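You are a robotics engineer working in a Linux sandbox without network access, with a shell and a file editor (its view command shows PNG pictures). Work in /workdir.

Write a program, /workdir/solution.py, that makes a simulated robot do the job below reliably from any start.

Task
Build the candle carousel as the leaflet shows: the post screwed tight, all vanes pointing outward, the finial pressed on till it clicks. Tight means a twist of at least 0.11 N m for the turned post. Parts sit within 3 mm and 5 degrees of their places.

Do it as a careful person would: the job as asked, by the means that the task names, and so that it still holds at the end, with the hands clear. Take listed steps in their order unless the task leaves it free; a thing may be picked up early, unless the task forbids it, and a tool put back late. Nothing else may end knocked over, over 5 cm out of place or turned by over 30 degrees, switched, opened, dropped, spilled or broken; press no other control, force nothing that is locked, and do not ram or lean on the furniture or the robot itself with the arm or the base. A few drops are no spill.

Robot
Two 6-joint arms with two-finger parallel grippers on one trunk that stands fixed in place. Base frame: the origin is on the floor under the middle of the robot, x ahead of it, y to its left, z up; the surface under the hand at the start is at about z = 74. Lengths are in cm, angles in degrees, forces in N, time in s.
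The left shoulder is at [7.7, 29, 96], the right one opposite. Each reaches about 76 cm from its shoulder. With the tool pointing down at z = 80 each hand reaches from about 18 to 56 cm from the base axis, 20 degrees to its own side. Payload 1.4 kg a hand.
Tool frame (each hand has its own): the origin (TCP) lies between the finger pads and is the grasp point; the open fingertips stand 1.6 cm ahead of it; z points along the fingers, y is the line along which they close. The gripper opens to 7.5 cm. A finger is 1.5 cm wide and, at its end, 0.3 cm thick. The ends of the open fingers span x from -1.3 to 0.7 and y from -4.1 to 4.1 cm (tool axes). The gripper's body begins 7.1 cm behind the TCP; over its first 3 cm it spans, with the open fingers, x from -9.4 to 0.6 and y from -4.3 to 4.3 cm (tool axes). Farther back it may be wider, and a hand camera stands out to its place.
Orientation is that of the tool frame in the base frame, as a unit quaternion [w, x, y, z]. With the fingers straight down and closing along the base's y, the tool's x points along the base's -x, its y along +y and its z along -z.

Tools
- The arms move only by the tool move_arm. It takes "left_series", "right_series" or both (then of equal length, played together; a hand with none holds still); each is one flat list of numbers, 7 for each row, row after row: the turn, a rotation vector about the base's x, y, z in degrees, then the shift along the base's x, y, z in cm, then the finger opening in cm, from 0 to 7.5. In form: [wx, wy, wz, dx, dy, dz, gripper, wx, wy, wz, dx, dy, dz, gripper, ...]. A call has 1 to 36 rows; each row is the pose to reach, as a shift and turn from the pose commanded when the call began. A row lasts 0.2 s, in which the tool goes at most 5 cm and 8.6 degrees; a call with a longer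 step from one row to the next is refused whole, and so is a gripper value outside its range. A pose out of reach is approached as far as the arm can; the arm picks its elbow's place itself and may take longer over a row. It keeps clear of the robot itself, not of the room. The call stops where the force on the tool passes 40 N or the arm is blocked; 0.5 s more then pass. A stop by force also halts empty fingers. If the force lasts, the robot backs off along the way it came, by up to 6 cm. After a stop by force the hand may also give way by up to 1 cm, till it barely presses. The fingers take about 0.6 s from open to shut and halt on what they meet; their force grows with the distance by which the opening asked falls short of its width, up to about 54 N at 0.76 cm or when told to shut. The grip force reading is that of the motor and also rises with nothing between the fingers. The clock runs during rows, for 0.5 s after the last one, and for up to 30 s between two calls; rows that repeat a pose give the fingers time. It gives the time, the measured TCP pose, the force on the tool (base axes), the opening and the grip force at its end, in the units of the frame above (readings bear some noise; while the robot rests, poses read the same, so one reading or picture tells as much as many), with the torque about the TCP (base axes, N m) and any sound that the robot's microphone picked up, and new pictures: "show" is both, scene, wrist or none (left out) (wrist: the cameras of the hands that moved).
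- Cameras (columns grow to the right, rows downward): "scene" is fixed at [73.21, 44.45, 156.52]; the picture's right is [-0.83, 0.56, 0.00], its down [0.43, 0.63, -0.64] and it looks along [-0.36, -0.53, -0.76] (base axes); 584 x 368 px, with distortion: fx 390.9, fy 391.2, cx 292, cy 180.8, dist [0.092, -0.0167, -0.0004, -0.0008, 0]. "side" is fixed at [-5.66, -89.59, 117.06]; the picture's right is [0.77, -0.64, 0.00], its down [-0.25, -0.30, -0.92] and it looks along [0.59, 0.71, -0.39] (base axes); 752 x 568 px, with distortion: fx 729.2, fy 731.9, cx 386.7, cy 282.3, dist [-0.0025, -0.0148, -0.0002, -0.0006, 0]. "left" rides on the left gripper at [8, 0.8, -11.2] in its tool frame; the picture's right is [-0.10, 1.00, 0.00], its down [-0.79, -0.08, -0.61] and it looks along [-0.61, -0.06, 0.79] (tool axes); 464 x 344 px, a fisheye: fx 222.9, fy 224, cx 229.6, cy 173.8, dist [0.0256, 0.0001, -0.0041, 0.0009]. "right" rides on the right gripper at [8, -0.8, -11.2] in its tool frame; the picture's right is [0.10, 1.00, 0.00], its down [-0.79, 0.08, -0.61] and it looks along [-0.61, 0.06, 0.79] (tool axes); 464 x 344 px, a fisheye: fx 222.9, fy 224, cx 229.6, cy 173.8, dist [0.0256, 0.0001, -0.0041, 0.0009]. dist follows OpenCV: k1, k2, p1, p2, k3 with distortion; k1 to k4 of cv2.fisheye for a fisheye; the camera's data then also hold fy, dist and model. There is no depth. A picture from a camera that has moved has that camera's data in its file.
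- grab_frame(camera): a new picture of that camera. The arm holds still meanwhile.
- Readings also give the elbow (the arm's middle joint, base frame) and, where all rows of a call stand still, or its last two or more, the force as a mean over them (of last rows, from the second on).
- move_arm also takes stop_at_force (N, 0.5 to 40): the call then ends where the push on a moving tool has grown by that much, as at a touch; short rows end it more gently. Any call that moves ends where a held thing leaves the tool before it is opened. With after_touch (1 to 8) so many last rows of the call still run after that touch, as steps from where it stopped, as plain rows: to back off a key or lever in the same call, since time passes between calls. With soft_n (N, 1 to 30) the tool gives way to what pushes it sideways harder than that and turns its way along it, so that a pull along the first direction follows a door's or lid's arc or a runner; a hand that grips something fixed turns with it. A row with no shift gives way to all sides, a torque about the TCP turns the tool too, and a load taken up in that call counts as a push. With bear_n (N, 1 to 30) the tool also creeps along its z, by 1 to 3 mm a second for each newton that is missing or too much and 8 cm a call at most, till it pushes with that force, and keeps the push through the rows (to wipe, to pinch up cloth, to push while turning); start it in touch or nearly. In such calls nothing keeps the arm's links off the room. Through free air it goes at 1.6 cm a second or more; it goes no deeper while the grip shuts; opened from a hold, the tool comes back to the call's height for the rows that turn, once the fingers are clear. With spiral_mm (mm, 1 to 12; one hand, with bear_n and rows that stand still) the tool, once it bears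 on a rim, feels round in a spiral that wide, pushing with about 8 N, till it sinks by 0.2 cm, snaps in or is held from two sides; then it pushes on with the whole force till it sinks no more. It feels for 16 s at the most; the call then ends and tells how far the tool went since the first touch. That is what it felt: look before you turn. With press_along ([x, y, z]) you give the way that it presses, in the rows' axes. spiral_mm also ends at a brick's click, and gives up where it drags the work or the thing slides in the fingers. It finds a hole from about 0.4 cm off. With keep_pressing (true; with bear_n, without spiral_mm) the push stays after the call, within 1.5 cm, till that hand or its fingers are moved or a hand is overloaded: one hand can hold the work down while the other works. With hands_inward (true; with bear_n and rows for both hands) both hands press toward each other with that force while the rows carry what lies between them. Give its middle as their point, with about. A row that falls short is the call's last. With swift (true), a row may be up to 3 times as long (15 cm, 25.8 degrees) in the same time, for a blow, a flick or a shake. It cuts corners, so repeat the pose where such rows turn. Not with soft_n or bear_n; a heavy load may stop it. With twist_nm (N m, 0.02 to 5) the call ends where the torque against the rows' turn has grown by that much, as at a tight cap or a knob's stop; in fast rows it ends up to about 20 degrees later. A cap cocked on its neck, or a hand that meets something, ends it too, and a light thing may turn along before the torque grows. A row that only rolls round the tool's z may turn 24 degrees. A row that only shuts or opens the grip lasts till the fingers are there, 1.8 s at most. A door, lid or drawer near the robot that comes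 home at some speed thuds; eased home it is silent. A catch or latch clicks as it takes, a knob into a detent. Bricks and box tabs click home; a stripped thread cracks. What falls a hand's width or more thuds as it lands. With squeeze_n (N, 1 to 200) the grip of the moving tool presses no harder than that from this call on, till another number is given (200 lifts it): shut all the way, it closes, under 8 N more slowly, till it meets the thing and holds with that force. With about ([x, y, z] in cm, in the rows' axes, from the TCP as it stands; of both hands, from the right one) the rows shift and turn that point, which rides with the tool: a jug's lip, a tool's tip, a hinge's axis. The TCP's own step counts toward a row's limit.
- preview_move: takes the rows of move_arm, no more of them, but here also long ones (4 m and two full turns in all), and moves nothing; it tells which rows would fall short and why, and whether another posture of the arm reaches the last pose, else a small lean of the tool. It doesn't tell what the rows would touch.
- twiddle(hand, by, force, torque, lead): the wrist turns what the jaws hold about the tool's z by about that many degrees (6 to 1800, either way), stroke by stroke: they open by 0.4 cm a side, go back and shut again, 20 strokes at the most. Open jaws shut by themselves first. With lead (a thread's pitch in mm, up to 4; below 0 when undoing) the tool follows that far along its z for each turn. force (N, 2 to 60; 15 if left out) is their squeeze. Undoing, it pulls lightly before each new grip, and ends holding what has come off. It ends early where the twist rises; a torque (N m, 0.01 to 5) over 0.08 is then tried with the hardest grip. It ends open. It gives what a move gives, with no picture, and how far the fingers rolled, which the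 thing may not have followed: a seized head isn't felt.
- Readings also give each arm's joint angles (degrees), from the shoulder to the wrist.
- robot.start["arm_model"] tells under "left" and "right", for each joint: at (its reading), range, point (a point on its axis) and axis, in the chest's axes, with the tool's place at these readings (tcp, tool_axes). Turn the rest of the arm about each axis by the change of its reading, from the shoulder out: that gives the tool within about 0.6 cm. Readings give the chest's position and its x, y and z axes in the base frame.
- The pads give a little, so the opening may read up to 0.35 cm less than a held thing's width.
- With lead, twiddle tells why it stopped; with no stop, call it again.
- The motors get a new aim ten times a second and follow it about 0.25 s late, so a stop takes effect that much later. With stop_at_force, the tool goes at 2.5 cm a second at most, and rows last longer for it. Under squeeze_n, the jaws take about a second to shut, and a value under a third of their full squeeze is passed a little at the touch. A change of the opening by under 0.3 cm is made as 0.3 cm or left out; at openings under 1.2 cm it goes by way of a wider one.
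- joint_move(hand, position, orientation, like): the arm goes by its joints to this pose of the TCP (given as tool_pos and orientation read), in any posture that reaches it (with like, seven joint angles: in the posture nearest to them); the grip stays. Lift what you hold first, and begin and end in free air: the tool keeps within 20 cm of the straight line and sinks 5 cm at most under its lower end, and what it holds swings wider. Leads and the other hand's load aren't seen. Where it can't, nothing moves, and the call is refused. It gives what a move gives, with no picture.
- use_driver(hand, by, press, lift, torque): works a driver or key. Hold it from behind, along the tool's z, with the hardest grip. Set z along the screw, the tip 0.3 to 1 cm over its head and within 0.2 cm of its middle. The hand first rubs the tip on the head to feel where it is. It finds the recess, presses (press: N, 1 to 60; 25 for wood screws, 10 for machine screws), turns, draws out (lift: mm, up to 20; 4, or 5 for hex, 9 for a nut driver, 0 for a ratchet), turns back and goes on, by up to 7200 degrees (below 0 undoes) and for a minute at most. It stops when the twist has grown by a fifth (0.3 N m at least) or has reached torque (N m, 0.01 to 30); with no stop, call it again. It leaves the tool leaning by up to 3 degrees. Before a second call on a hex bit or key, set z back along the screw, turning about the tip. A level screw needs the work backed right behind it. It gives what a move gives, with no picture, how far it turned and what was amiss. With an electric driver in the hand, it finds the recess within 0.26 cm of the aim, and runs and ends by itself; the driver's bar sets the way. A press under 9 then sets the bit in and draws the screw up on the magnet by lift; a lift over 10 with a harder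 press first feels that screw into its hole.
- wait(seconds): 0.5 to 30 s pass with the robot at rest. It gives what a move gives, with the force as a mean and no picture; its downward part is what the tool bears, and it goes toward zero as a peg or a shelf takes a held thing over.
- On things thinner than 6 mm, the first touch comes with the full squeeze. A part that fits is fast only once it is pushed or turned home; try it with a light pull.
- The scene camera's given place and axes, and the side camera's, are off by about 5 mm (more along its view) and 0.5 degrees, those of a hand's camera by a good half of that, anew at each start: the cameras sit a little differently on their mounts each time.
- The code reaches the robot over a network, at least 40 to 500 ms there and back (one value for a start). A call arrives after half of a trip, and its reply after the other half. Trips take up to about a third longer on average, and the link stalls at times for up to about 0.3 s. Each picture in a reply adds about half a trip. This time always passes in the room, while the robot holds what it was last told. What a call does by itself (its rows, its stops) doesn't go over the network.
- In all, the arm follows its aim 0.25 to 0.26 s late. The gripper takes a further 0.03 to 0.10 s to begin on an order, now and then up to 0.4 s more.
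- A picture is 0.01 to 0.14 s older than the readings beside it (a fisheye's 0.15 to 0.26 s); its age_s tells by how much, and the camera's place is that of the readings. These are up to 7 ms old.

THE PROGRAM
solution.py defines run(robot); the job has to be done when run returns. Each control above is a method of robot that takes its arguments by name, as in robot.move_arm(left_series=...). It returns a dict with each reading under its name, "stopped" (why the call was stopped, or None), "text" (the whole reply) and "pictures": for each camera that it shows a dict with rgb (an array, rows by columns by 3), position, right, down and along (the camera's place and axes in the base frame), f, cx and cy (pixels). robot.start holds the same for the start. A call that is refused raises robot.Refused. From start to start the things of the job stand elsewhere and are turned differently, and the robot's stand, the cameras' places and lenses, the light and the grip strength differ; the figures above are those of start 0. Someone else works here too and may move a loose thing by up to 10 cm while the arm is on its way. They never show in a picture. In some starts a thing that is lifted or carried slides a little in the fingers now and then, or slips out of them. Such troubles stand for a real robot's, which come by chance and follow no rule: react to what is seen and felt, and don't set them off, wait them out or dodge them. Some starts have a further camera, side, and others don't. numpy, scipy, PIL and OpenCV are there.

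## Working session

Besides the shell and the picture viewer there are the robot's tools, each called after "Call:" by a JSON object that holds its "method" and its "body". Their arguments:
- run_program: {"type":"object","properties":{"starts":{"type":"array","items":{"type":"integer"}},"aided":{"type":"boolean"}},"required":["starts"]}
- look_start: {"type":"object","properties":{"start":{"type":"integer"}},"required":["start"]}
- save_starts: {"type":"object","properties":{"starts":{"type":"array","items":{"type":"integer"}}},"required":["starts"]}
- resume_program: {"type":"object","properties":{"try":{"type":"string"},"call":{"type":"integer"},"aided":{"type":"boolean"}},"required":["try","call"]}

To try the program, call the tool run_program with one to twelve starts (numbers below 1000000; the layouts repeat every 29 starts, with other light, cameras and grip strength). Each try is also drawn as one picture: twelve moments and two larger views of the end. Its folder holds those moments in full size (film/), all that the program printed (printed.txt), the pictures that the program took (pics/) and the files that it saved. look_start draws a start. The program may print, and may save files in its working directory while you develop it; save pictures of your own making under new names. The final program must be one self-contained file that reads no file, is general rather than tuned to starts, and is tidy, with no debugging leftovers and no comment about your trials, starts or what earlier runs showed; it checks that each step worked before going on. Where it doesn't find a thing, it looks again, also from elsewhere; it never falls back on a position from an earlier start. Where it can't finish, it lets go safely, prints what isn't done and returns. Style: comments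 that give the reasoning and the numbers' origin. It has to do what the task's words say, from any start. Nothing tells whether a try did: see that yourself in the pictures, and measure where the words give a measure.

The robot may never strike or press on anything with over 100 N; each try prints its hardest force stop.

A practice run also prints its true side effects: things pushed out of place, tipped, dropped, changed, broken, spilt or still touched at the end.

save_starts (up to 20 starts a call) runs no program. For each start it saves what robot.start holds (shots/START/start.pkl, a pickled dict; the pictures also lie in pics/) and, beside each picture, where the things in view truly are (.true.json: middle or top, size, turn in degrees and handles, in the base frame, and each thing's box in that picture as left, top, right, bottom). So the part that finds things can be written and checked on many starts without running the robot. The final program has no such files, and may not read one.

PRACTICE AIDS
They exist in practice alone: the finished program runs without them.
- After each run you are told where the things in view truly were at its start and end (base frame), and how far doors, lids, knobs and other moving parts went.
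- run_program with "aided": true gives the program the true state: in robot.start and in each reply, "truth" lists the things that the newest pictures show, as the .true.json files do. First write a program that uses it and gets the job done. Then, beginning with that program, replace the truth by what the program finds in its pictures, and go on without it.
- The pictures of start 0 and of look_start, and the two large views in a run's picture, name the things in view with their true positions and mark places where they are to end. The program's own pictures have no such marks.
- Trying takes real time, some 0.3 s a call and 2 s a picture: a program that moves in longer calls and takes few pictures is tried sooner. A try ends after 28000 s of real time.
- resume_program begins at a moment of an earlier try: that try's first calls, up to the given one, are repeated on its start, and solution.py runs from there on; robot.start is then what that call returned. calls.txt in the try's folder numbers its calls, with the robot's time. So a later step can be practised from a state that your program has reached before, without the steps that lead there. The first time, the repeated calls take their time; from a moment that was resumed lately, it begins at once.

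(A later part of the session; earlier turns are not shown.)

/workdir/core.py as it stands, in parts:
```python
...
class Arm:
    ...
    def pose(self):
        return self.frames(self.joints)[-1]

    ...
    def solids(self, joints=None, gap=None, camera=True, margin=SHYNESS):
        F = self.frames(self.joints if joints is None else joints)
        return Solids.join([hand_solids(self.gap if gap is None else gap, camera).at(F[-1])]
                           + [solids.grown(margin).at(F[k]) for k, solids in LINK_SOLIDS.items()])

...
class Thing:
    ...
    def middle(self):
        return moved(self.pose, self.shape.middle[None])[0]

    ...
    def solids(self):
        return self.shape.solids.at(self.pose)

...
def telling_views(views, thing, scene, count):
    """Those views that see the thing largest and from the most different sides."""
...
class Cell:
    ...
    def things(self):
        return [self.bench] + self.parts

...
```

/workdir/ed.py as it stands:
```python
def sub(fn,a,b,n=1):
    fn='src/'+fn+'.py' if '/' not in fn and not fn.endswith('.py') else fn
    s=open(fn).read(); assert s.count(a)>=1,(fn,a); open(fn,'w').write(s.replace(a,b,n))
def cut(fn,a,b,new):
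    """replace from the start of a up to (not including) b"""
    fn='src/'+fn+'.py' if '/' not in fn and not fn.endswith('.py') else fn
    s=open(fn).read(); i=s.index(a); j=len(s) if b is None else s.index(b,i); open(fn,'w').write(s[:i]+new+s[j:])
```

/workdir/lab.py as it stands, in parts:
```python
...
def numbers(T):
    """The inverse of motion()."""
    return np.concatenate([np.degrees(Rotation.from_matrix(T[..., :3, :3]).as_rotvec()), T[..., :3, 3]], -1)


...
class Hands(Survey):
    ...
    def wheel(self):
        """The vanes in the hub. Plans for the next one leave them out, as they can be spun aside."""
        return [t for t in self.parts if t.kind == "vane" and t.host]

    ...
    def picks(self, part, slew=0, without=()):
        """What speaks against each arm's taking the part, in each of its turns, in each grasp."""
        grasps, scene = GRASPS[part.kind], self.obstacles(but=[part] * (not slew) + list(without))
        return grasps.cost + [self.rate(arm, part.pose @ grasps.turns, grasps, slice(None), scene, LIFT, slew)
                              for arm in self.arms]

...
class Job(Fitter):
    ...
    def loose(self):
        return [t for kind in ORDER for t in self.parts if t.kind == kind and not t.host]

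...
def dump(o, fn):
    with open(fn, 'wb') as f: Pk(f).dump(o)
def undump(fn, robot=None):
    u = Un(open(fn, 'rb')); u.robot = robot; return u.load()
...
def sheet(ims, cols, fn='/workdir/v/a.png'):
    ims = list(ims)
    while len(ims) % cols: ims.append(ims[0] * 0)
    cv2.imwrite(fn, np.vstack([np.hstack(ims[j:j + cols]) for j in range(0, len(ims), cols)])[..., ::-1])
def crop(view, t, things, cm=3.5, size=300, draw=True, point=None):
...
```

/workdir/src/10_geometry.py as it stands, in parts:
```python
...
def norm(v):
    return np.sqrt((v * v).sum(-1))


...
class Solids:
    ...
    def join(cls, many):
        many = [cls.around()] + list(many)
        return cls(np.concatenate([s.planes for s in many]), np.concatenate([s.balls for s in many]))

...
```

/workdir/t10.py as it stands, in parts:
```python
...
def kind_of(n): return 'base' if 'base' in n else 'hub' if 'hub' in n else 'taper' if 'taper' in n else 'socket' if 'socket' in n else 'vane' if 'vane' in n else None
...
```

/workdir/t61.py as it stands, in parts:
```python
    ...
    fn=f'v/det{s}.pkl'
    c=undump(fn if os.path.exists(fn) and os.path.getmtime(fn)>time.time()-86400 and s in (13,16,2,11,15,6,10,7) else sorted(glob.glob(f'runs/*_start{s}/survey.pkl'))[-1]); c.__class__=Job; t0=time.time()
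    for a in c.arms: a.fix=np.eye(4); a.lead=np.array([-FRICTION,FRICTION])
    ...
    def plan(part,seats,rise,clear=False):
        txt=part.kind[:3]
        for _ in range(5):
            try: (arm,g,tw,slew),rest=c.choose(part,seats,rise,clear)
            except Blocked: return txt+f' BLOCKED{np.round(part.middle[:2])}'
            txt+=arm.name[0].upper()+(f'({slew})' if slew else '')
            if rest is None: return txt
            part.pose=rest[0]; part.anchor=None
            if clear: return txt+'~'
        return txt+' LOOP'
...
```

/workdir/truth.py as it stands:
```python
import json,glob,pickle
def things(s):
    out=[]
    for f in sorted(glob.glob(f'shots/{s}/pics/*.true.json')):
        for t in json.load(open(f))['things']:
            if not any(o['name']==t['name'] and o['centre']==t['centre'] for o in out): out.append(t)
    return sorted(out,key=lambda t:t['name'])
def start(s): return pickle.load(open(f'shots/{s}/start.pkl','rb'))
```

```bash
cd /workdir && python - <<'EOF'
from ed import *
sub('t61.py',"            except Blocked: return","            except Blocked: c.current=part; dump(c,f'v/blk{s}{part.kind}.pkl'); return")
sub('t61.py',"s in (13,16,2,11,15,6,10,7)","True")
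EOF
(OMP_NUM_THREADS=1 python t61.py 15 6 > v/o1.txt 2>&1 &  OMP_NUM_THREADS=1 python t10.py 3 4 5 8 1 0 > v/o2.txt 2>&1; wait); cat v/o2.txt | cut -c1-250; cat > t62.py <<'EOF'
from lab import *
for fn in sys.argv[1:]:
    c=undump(f'v/{fn}.pkl'); part=c.current; print(fn,c.site,part.middle,numbers(part.pose)[:3],part.tilt,'wheel',len(c.wheel()))
    for nm,wo in (('all',[]),('nowheel',c.wheel()),('noloose',[t for t in c.loose() if t is not part]),('none',[t for t in c.parts if t is not part])):
        print(nm,[[np.flatnonzero(np.isfinite(p).any(0)).tolist() for p in c.picks(part,s,wo)] for s in (0,15,-15,30)])
    print([(t.kind,np.round(t.middle).tolist()) for t in c.loose()])
EOF
OMP_NUM_THREADS=1 python t62.py blk15vane blk15finial blk6vane | cut -c1-260
```

```text
3 18 t 41 van0.59!d1.7t82/82 pos0.66t95 MISSING wooden vane[44.6, -57.9, 75.3] 
4 18 t 52 pos0.63t88 
5 18 t 48 pos0.66t95 van0.57 van0.49!d32.8t6/82 MISSING wooden vane[70.7, -35.6, 75.3] 
8 18 t 32 pos0.70t94 van0.71!d33.3t112/82 MISSING wooden vane[45.2, -21.9, 76.4] 
1 18 t 15 pos0.72t95 soc0.63!d0.1t0/6 
0 18 t 37 pos0.65t95 
blk15vane [40.41 -5.97 74.  ] [ 53.7  -26.74  75.1 ] [ -31.48  103.33 -124.12] 81.16402143325871 wheel 5
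all [[[], []], [[], []], [[], []], [[], []]]
nowheel [[[], [91, 92, 93]], [[], []], [[], []], [[], []]]
noloose [[[], []], [[], []], [[], []], [[], []]]
none [[[], [91, 92, 93]], [[], []], [[], []], [[], []]]
[('vane', [54.0, -27.0, 75.0]), ('finial', [51.0, -17.0, 75.0])]
blk15finial [40.41 -5.97 74.  ] [ 50.59 -16.98  75.08] [ 57.24  87.44 -47.97] 100.07322213057869 wheel 6
all [[[], []], [[], []], [[], [7]], [[], []]]
nowheel [[[], [11, 12, 13, 14, 16]], [[], [16]], [[], [7, 9, 11, 12, 13, 14, 16, 18, 20, 22]], [[], []]]
noloose [[[], []], [[], []], [[], [7]], [[], []]]
none [[[26, 28], [11, 12, 13, 14, 15, 16, 17, 18, 19, 20, 21, 22, 23, 24, 25, 26, 28]], [[26, 28], [16, 17, 18, 19, 20, 21, 22, 23, 24, 25, 26, 28]], [[28], [7, 9, 11, 12, 13, 14, 15, 16, 17, 18, 19, 20, 21, 22, 23, 24]], [[26, 28], [18, 20, 22, 24, 26, 28]]]
[('finial', [51.0, -17.0, 75.0])]
blk6vane [41.34 -7.49 74.  ] [ 35.81 -22.3   75.23] [ -23.65  112.3  -130.51] 82.50409399311027 wheel 5
all [[[], []], [[], []], [[], []], [[], []]]
nowheel [[[], [10, 11, 12, 65]], [[], [12, 65, 66]], [[], []], [[], [64, 65, 66]]]
noloose [[[], []], [[], []], [[], []], [[], []]]
none [[[38, 39, 51, 91, 92], [10, 11, 12, 13, 65, 66, 91, 92]], [[], [12, 13, 65, 66]], [[], []], [[], [64, 65, 66]]]
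[('vane', [36.0, -22.0, 75.0]), ('finial', [60.0, -41.0, 75.0])]
```

```bash
cd /workdir && cat > t63.py <<'EOF'
from t10 import *
ims=[]
for s in map(int,sys.argv[1:]):
    c=undump(f'v/det{s}.pkl'); th=truth.things(s%29)
    off=np.mean([t['centre'] for t in th if 'taper' in t['name']],0)[:2]-c.bench.pose[:2,3]-(19.8,28.8)
    for t in c.parts:
        cand=[o for o in th if kind_of(o['name'])==t.kind]
        if cand and min(norm(np.array(o['centre'][:2])-off-t.middle[:2]) for o in cand)>3:
            vs=telling_views(c.views,t,Solids.join(o.solids() for o in c.things() if o is not t),6); print(s,t.kind,t.middle,t.share,len(vs))
            row=[crop(v,t,c.things(),7,230,True) for v in vs]; ims+=row+[row[0]*0]*(6-len(row))
sheet(ims,6)
EOF
OMP_NUM_THREADS=1 python t63.py 5 8 11
```

```text
5 vane [50.94 12.62 76.11] 0.48658933243459734 6
8 vane [51.07 33.03 75.23] 0.7116301427121112 6
11 vane [76.52 -6.68 75.38] 0.5258613761243037 6
```

View /workdir/v/a.png

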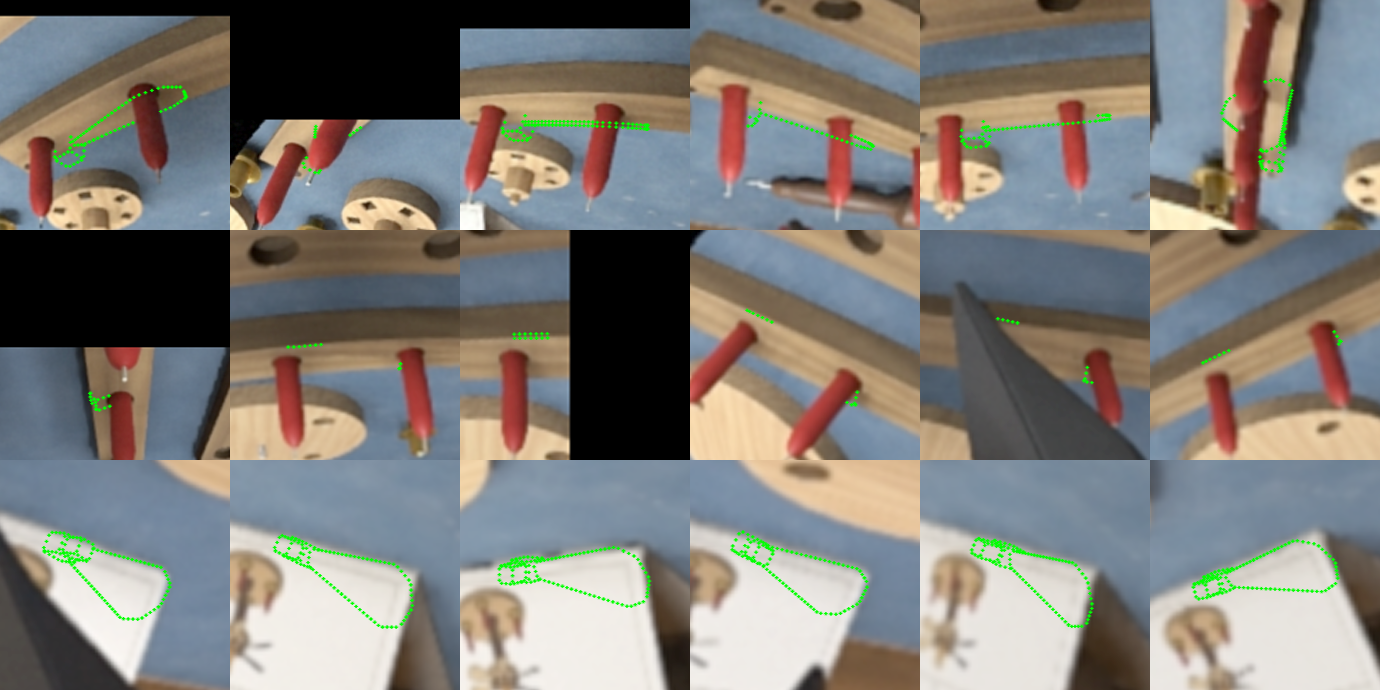

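```bash
cd /workdir && wc -l src/*.py && ls runs | tail -30
```

```text
   198 src/10_geometry.py
   128 src/20_kinematics.py
   128 src/30_arm.py
   196 src/40_shapes.py
   274 src/50_vision.py
   220 src/55_search.py
   282 src/60_cell.py
   153 src/70_survey.py
   106 src/75_grasps.py
   313 src/80_hands.py
   103 src/85_fit.py
   118 src/87_turn.py
   290 src/90_job.py
  2509 total
019_start0
020_start0
021_start0
022_start0
023_start0
024_start0
025_start0
026_start0
027_start0
028_start0
029_start0
030_start0
031_start1
031_start11
031_start2
031_start3
031_start5
031_start8
032_start10
032_start11
032_start12
032_start13
032_start14
032_start15
032_start16
032_start17
032_start2
032_start6
032_start7
032_start9
```

```bash
cd /workdir && cat src/55_search.py src/70_survey.py
```

```text
# ---------------------------------------------------------------------------------------------
# Finding loose parts: carve away all that shows mat, then try the shapes in what is left.
# ---------------------------------------------------------------------------------------------

def attitudes(kind, usual):
    """The usual ways for a part to rest, or all ways to lean; so dense that an end is under 1 cm off."""
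    if kind == "base" or usual:
        stands = np.eye(4)[None][:kind in ("base", "hub", "socket", "finial")]
        return np.concatenate([stands] + ([turn(Z, np.arange(0, 360, 5)) @ LIES[kind]] if kind in LIES else []))
    if kind == "vane":
        yaw, pitch, roll = grid(np.arange(0, 360, 10), np.arange(-38, 33, 10), np.arange(-82, 270, 20))
        return turn(Z, yaw) @ turn(Y, pitch) @ turn(X, roll)
    if kind == "post":
        yaw, tilt = grid(np.arange(0, 360, 5), np.arange(70, 111, 5))
    else:
        yaw, tilt = grid(np.arange(0, 360, 15), np.arange(10, 171, 10))
    return turn(Z, yaw) @ turn(Y, tilt)


class Carving:
    """The layer over the bench in small cubes, each with how far at least it is from any thing."""
    STEP = 0.4

    def __init__(self, views, bench, low, high):
        self.views, self.bench = views, bench
        self.low = np.array([low[0], low[1], TABLE - 0.6])
        axes = [np.arange(a, b, self.STEP) for a, b in zip(self.low, (high[0], high[1], TABLE + 7.5))]
        self.size = np.array([len(a) for a in axes])
        # One picture may err, as at a glint, so the second largest distance counts.
        largest, self.far = np.zeros((2, self.size.prod()), np.float32)
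        looks = np.zeros(len(largest), int)
        for view in views:
            distances = view.open_mat()
            undecided = np.flatnonzero(self.far < 0.9)
            for k in np.array_split(undecided, 1 + len(undecided) // 100000):
                P = moved(inverse(view.pose), self.points(k))
                uv = view.project(P)
                seen = view.framed(P, uv)
                k, (u, v) = k[seen], np.rint(uv[seen]).astype(int).T
                far = np.maximum(distances[v, u] - 1.5, 0) * norm(P[seen]) / view.focal[0]
                self.far[k] = np.maximum(self.far[k], np.minimum(largest[k], far))
                largest[k] = np.maximum(largest[k], far)
                looks[k] += 1
        self.far = np.maximum(self.far, largest / 2)
        self.far.reshape(self.size)[axes[0] > bench.pose[0, 3] + 1.5, :, 0] = 9     # under the bench top
        self.solid = np.exp(-(self.far / 0.3) ** 2)
        self.known = np.zeros(len(self.far), bool)
        # Seeds are cubes that stand against the mat in some picture, and that no known thing explains.
        self.seeds = np.flatnonzero((self.far < 0.1) & (looks >= 2))
        over = moved(inverse(bench.pose), self.points(self.seeds))
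        self.seeds = self.seeds[(over[:, 0] > -1) & (np.abs(over[:, 1]) < BENCH_HALF_WIDTH - 1) & (over[:, 2] > 0.3)
                                & (FURNITURE.clearance(spheres(over)[:, None]) > 1)]
        self.grounds, self.odd = [], []
        for view in views:
            points, eye = self.points(self.seeds), view.pose[:3, 3]
            ground = eye + (points - eye) * ((eye[2] - TABLE - 0.05) / np.maximum(eye[2] - points[:, 2], 0.1))[:, None]
            x, y, _ = moved(inverse(bench.pose), ground).T
            odd = (x > 0.5) & (x < BENCH_DEPTH - 8) & (np.abs(y) < BENCH_HALF_WIDTH - 1.5)
            odd[odd] = view.colours(ground[odd])[1]
            self.grounds.append(ground)
            self.odd.append(odd)
        self.explain(Solids.join([bench.solids(), FURNITURE.at(bench.pose).grown(1.5)]))

    def points(self, index):
        return self.low + self.STEP * np.stack(np.unravel_index(index, self.size), -1)

    def index(self, points):
        cell = np.rint((points - self.low) / self.STEP).astype(int)
        return np.ravel_multi_index(np.moveaxis(cell, -1, 0), self.size, mode="clip")

    def explain(self, solids):
        """Take note of something that is known to be there."""
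        self.known[self.seeds[solids.clearance(spheres(self.points(self.seeds))[:, None]) < -0.1]] = True
        for view, ground, odd in zip(self.views, self.grounds, self.odd):
            odd[odd] = ~solids.grown(0.35).hide(ground[odd], view.pose[:3, 3])

    def unexplained(self):
        return self.points(self.seeds[np.sum(self.odd, 0) >= 2])

    def guesses(self, kind, count, usual):
        """The likeliest poses of such a part: its skin in what is left, its halo in what is gone."""
        shape, poses, seeds = SHAPES[kind], attitudes(kind, usual), self.unexplained()
        poses[:, :3, 3] = -poses[:, :3, :3] @ shape.middle
        marks, halo = moved(poses, shape.marks), moved(poses, shape.halo)
        fits, odd, found = np.where(self.known, 0, self.solid), np.zeros(self.size), []
        odd.flat[self.seeds] = np.minimum(np.sum(self.odd, 0) / 4, 1)
        explains = fits * (0.4 + 0.6 * ndimage.maximum_filter(odd, 3).ravel())
        for at in range(0, len(poses), 100):
            lift = seeds[:, 2] - TABLE + marks[at:at + 100, :, 2].min(1)[:, None]
            sunk = 1.1 if kind == "post" and not usual else 0.35      # its foot may hang over the bench's edge
            i, j = np.nonzero((lift > -sunk) & (lift < (0.35 if usual else 2.4)))
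            i += at
            for mark in range(8):
                keep = self.far[self.index(seeds[j] + marks[i, mark])] < 0.7
                i, j = i[keep], j[keep]
            i, j = (a[::1 + len(i) // 10000] for a in (i, j))
            score = (explains[self.index(seeds[j, None] + marks[i])].mean(1)
                     - 0.6 * fits[self.index(seeds[j, None] + halo[i])].mean(1))
            found.append(np.c_[score, i, j][np.argsort(-score)[:3000]])
        found = np.vstack(found)
        i, j = found[np.argsort(-found[:, 0]), 1:].astype(int).T
        poses = shift(*seeds[j].T) @ poses[i]
        ends = moved(poses, shape.marks[:6] if kind == "vane" else np.outer([0, 2], shape.middle))
        out = []
        while len(poses) and len(out) < count:
            out.append(poses[0])
            other = norm(ends - ends[0]).max(1) > 1.6
            poses, ends = poses[other], ends[other]
        return out

    def allows(self, thing):
        marks = moved(thing.pose, thing.shape.marks)
        inside = ((marks > self.low) & (marks < self.low + self.STEP * self.size)).all(1)
        return inside.any() and np.mean(self.far[self.index(marks[inside])] < 0.6) > 0.85


def tells_of(ray):
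    """What a look along a ray tells of a point's place, as an information matrix; 1 from 20 cm."""
    return (np.eye(3) - unit(ray)[..., None] * unit(ray)[..., None, :]) / (norm(ray)[..., None, None] / 20) ** 2


def telling_views(views, thing, scene, count):
    """Those views that see the thing largest and from the most different sides."""
    points, tells = moved(thing.pose, thing.shape.marks[:12]), []
    for view in views:
        eye = view.pose[:3, 3]
        share = (view.colours(points)[1] & ~scene.hide(points, eye)).mean()
        tells.append(share * tells_of(thing.middle - eye))
    tells, known, chosen = np.array(tells), 0.04 * np.eye(3), []
    for _ in range(count):
        k = np.argmax(np.linalg.det(known + tells))
        if tells[k].any():
            chosen.append(views[k])
        known, tells[k] = known + tells[k], 0
    return chosen


def turn_to_holes(views, thing):
    """Turn a base or hub about its axis till its holes lie on the darkest spots."""
    holes = BASE_HOLES if thing.kind == "base" else HUB_HOLES
    yaws = np.arange(0, 360 / len(holes), 2.0)
    points = (thing.pose @ turn(Z, yaws)[:, None] @ holes)[..., :3, 3]
    dark = np.zeros(len(yaws))
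    for view in views:
        rgb, seen = view.colours(points.reshape(-1, 3))
        if seen.any():
            light = rgb[:, 0] / max(np.median(rgb[seen, 0]), 1)
            dark += (seen * np.clip(1 - light, 0, 0.6)).reshape(len(yaws), -1).sum(1)
    thing.pose = thing.pose @ turn(Z, yaws[np.argmax(ndimage.uniform_filter1d(dark, 3, mode="wrap"))])


def settle(views, thing, others):
    """Fit a guess to the pictures. Returns the share of its edges that they bear out."""
    scene = Solids.join(t.solids() for t in others)
    views = telling_views(views, thing, scene, 6)
    if len(views) < 2:
        return 0.0
    things = others + [thing]
    upright = thing.tilt < 1 and thing.pose[2, 3] < TABLE + 0.36
    adjust(views, {thing: 2 * (STANDING if upright else LYING)}, things, [8, 6, 4, 3], camera_doubt=None)
    if upright or thing.kind in ("base", "hub") and thing.tilt < 4 and abs(thing.pose[2, 3] - TABLE) < 0.3:
        thing.pose = frame(thing.pose[:3, 0], UP, np.r_[thing.pose[:2, 3], TABLE])
        if thing.kind in ("base", "hub"):
            turn_to_holes(views, thing)
        adjust(views, {thing: STANDING}, things, [4, 3, 2], camera_doubt=None)
    share, count = support(views, thing, Solids.join([scene, thing.solids()]))
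    if thing.kind == "vane":    # the blade looks alike both ways round; the peg's place must not show mat
        peg = [view.colours(moved(thing.pose, box((0,), (0,), (-0.5, -1.0)))) for view in views]
        share -= 0.4 * np.mean([is_mat(rgb) & seen for rgb, seen in peg])
    return share * min(1, count / 60)


def overlaps(thing, others):
    """Whether a guess lies for a good part inside something known."""
    gaps = Solids.join(t.solids() for t in others).clearance(spheres(moved(thing.pose, thing.shape.marks))[:, None])
    return np.mean(gaps < 0.2) > 0.45 or np.mean(gaps < 0.6) > 0.65


def find_parts(views, bench, known, low, high, least):
    """The parts that are not among the known ones, as far as these views show them between two corners
    and bear out the least share of their edges. Also returns places where something more may be."""
    carving, found, doubtful = Carving(views, bench, low, high), [], []
    for thing in known:
        carving.explain(thing.solids())
    seats = {"taper": bench.pose @ TAPER_RACK_SEATS, "vane": bench.pose @ VANE_RACK_HOLES @ DROOP,
             "socket": bench.pose @ SOCKET_RACK_HOLES @ shift(z=-DISH)}
    # A vane or taper that is turned end over end about its middle looks much the same.
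    twins = {"vane": BLADE @ turn(X, 180) @ inverse(BLADE), "taper": shift(z=6.3) @ turn(X, 180)}

    def missing(kind):
        return COUNTS[kind] - sum(t.kind == kind for t in known + found)

    def take(thing):
        found.append(thing)
        carving.explain(thing.solids())

    for usual in (True, False):
        for kind in filter(missing, COUNTS):
            for pose in list(seats.get(kind, ())) * usual + carving.guesses(kind, 3 * missing(kind) + 5, usual):
                tries = [Thing(kind, pose)]
                if not missing(kind) or overlaps(tries[0], known + found) or not carving.allows(tries[0]):
                    continue
                shares = [settle(views, tries[0], [bench] + known + found)]
                while kind in twins and len(tries) < 3 and shares[-1] == max(shares) > 0.25:
                    tries.append(Thing(kind, tries[-1].pose @ twins[kind]))
                    shares.append(settle(views, tries[-1], [bench] + known + found))
                if overlaps(tries[np.argmax(shares)], known + found):
                    continue
                if max(shares) > 0.66:
                    take(tries[np.argmax(shares)])
                else:
                    doubtful.append((max(shares), tries[np.argmax(shares)]))
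                tries[np.argmax(shares)].share = max(shares)
    hints = []
    for share, thing in sorted(doubtful, key=lambda pair: -pair[0]):
        if missing(thing.kind) and not overlaps(thing, known + found):
            take(thing) if share > least else hints.append(thing)
    return found, [t.middle for t in hints if missing(t.kind) and not overlaps(t, known + found)]


# ---------------------------------------------------------------------------------------------
# The survey: find the bench, calibrate the arms on it, then find the parts.
# ---------------------------------------------------------------------------------------------

def find_bench(views):
    """The bench's pose to a cm or two, from its racks against the mat, in uncalibrated pictures."""
    xs, ys = np.arange(5, 80, 0.5), np.arange(-80, 80, 0.5)
    px, py = np.meshgrid(np.arange(-3, 26, 0.5), np.arange(-48, 48, 0.5), indexing="ij")
    outside = np.min([np.maximum(np.abs(px - T[0, 3]) - half_x, np.abs(py - T[1, 3]) - half_y)
                      for T, half_x, half_y, _ in RACKS], 0)
    wood, mat = (outside < 0) | (px < -1), ((outside > 1) & (outside < 4)) | ((px > 1.5) & (px < 4))
    pattern = (wood / wood.sum() - mat / mat.sum()).astype(np.float32)
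    total = 0
    for view in views:
        rgb, seen = view.colours(box(xs, ys, (TABLE + 1,)))
        plan = (seen * np.where(is_mat(rgb), -1, 1)).reshape(len(xs), len(ys)).astype(np.float32)
        total = total + cv2.dilate(cv2.matchTemplate(plan, pattern, cv2.TM_CCORR), np.ones((5, 5)))
    i, j = np.unravel_index(np.argmax(cv2.GaussianBlur(total, (0, 0), 2)), total.shape)
    return shift(xs[i] - px[0, 0], ys[j] - py[0, 0], TABLE)


def swing_onto(view, bench):
    """Turn an uncalibrated camera, by up to 8 degrees each way, till the racks' outline has mat outside it."""
    P, uv, normal, outer = view.outline(bench, bench.solids())
    if outer.sum() < 20:
        return
    P, normal = P[outer], normal[outer]
    # The bench's front edge is the one outline that has its mat on the inside.
    sign = np.where(moved(inverse(bench.pose) @ view.pose, P)[:, 0] < 1, -1, 1)
    across = 4 * unit(view.slopes(P, normal)) * (sign * norm(P) / view.focal[0])[:, None]
    mat = cv2.GaussianBlur(is_mat(view.image.astype(np.float32)).astype(np.float32), (0, 0), 2)
    turns = np.stack(grid(np.arange(-7, 7.1), np.arange(-7, 7.1), np.arange(-8, 8.1, 2), 0, 0, 0), -1)
    sides = []
    for side in (P + across, P - across):
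        uv = view.project(moved(motion(-turns), side[::2])).astype(np.float32)
        sides.append(cv2.remap(mat, uv[..., 0], uv[..., 1], cv2.INTER_NEAREST, borderMode=cv2.BORDER_REPLICATE))
    view.slip = turns[np.argmax((sides[0] - sides[1]).mean(1) - 0.001 * (turns ** 2).sum(1))]
    view.place()


class Survey(Cell):
    last_seen = None    # where to begin the search for a part that is missing

    def calibrate(self, reaches, camera_doubt=CAMERA_DOUBT):
        doubts = {self.bench: np.array([1e-3, 1e-3, 0.5, 3, 3, 1e-3])}
        doubts.update({t: t.doubt for t in self.parts})
        adjust(self.views, doubts, self.things(), reaches, beliefs=self.beliefs, camera_doubt=camera_doubt)

    def sweep(self, points, known, count, distance):
        for _ in range(count):
            for arm in self.arms:
                arm.fix = np.eye(4)
                if arm.held is None and self.viewpoint(arm, points, known, distance):
                    self.views.append(self.snap(arm))

    def lock_on(self):
        """Find the bench and calibrate both arms on its racks."""
        for arm in self.arms:
            self.rest(arm)
        self.views = []
        points = box(np.arange(30, 56, 6), np.arange(-54, 55, 6), (TABLE,))
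        known = np.zeros((len(points), 3, 3))
        for _ in range(3):
            self.bench = None
            self.sweep(points, known, 4, (24, 32))
            self.beliefs = {arm: seat_from_fingers([v for v in self.views if v.arm is arm]) for arm in self.arms}
            for view in self.views:
                view.arm.errors, view.slip = self.beliefs[view.arm][0].copy(), np.zeros(6)
                view.place()
            self.bench = Thing("bench", find_bench(self.views))
            for view in self.views:
                swing_onto(view, self.bench)
            for turn_doubt, reach in ((3, 8), (1.5, 6), (0.8, 5), (0.4, 4)):
                self.calibrate([reach] * 2, CAMERA_DOUBT * turn_doubt / CAMERA_DOUBT[0])
            for view in self.views:     # one that locked on wrongly starts afresh from the common fit
                view.slip = np.zeros(6)
            self.calibrate([8, 5, 3, 2])
            shares = [support([v for v in self.views if v.arm is arm], self.bench, self.bench.solids())[0] for arm in self.arms]
            if min(shares) > 0.45:
                return
        raise Failed("the bench with its racks was not found")

    def bench_points(self, spacing, z=1.0):
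        """Points over the bench that an arm can reach."""
        points = moved(self.bench.pose, box(np.arange(0, 58, spacing), np.arange(-63, 64, spacing), (z,)))
        near = cdist(points[:, :2], [(6, 30), (6, -30)]).min(1) < 76
        return points[near & (FURNITURE.at(self.bench.pose).clearance(spheres(points)[:, None]) > 0)]

    def missing(self):
        return [kind for kind, count in COUNTS.items() if sum(t.kind == kind for t in self.parts) < count]

    def search(self, centre=None, radius=14):
        """Look for the missing parts round a place, or all over the bench."""
        low, high = self.bench.pose[:2, 3] + (-9, -BENCH_HALF_WIDTH), self.bench.pose[:2, 3] + (55, BENCH_HALF_WIDTH)
        points = self.bench_points(6 if centre is None else 3)
        if centre is not None:
            low, high = np.maximum(low, centre[:2] - radius - 6), np.minimum(high, centre[:2] + radius + 6)
            points = points[np.argsort(norm(points[:, :2] - centre[:2]))[:int(radius ** 2 / 3)]]
        # Till they are found, the whole layer that they may fill is kept clear of.
        height = 8.5 if "taper" in self.missing() else 5.5
        if "base" in self.missing():
            height = max([height] + [t.middle[2] + t.shape.size - t.line()[-1].pose[2, 3] for t in self.parts if t.host])
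        self.clutter = Solids.around(box(*zip(low, high), (TABLE, TABLE + height)))
        known, first = np.zeros((len(points), 3, 3)), not self.parts
        if first:
            known = self.in_sight(np.array([view.pose for view in self.views]), points).sum(0)
        else:
            self.views = []
        self.sweep(points, known, (7 if centre is None else 4), np.add((12, 22), max(height, 4 + 4 * (centre is None))))
        self.clutter = Solids.around()
        return self.make_out(low, high, first)

    def make_out(self, low, high, first):
        """Find parts in the views. Those that show clearly serve as marks to place the cameras better
        for the rest. Returns places that are worth a closer look."""
        hints = []
        for least in (0.58, 0.54, 0.48):
            if first:
                self.calibrate([8, 5, 3, 2])
            for view in self.views * (not first):
                adjust([view], {}, self.things(), [5, 3, 2], self.things())
            if not self.missing():
                break
            found, hints = find_parts(self.views, self.bench, [t for t in self.parts if t.in_hand is None], low, high, least)
            for thing, seat in product(found, self.bench.pose @ TAPER_RACK_SEATS):
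                if thing.kind == "taper" and thing.tilt < 6 and norm(thing.middle - seat[:3, 3] - thing.shape.middle) < 0.6:
                    thing.pose = thing.anchor = seat    # the rack tells its place better than the pictures do
            self.parts += found
            trace("found", len(found), [(t.kind, np.round(t.middle, 1), round(t.tilt)) for t in found[:3]], "missing", self.missing(), np.round(hints[:3]).tolist())
        return hints

    def recover(self, centre=None):
        """Find whatever is missing: near where it was, then anywhere, then where something seemed to be."""
        places = [] if centre is None else [centre]
        for _ in range(6):
            if not self.missing():
                return
            if places:
                centre = places.pop(0)
                places = [place for place in places if norm(place - centre) > 8]
                self.search(centre)
            else:
                places = self.search()[:4]
        if self.missing():
            raise Failed("not found: " + ", ".join(self.missing()))

    def survey(self):
        self.parts = []
        self.lock_on()
        hints = self.search()
        self.last_seen = hints[0] if hints else None
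```

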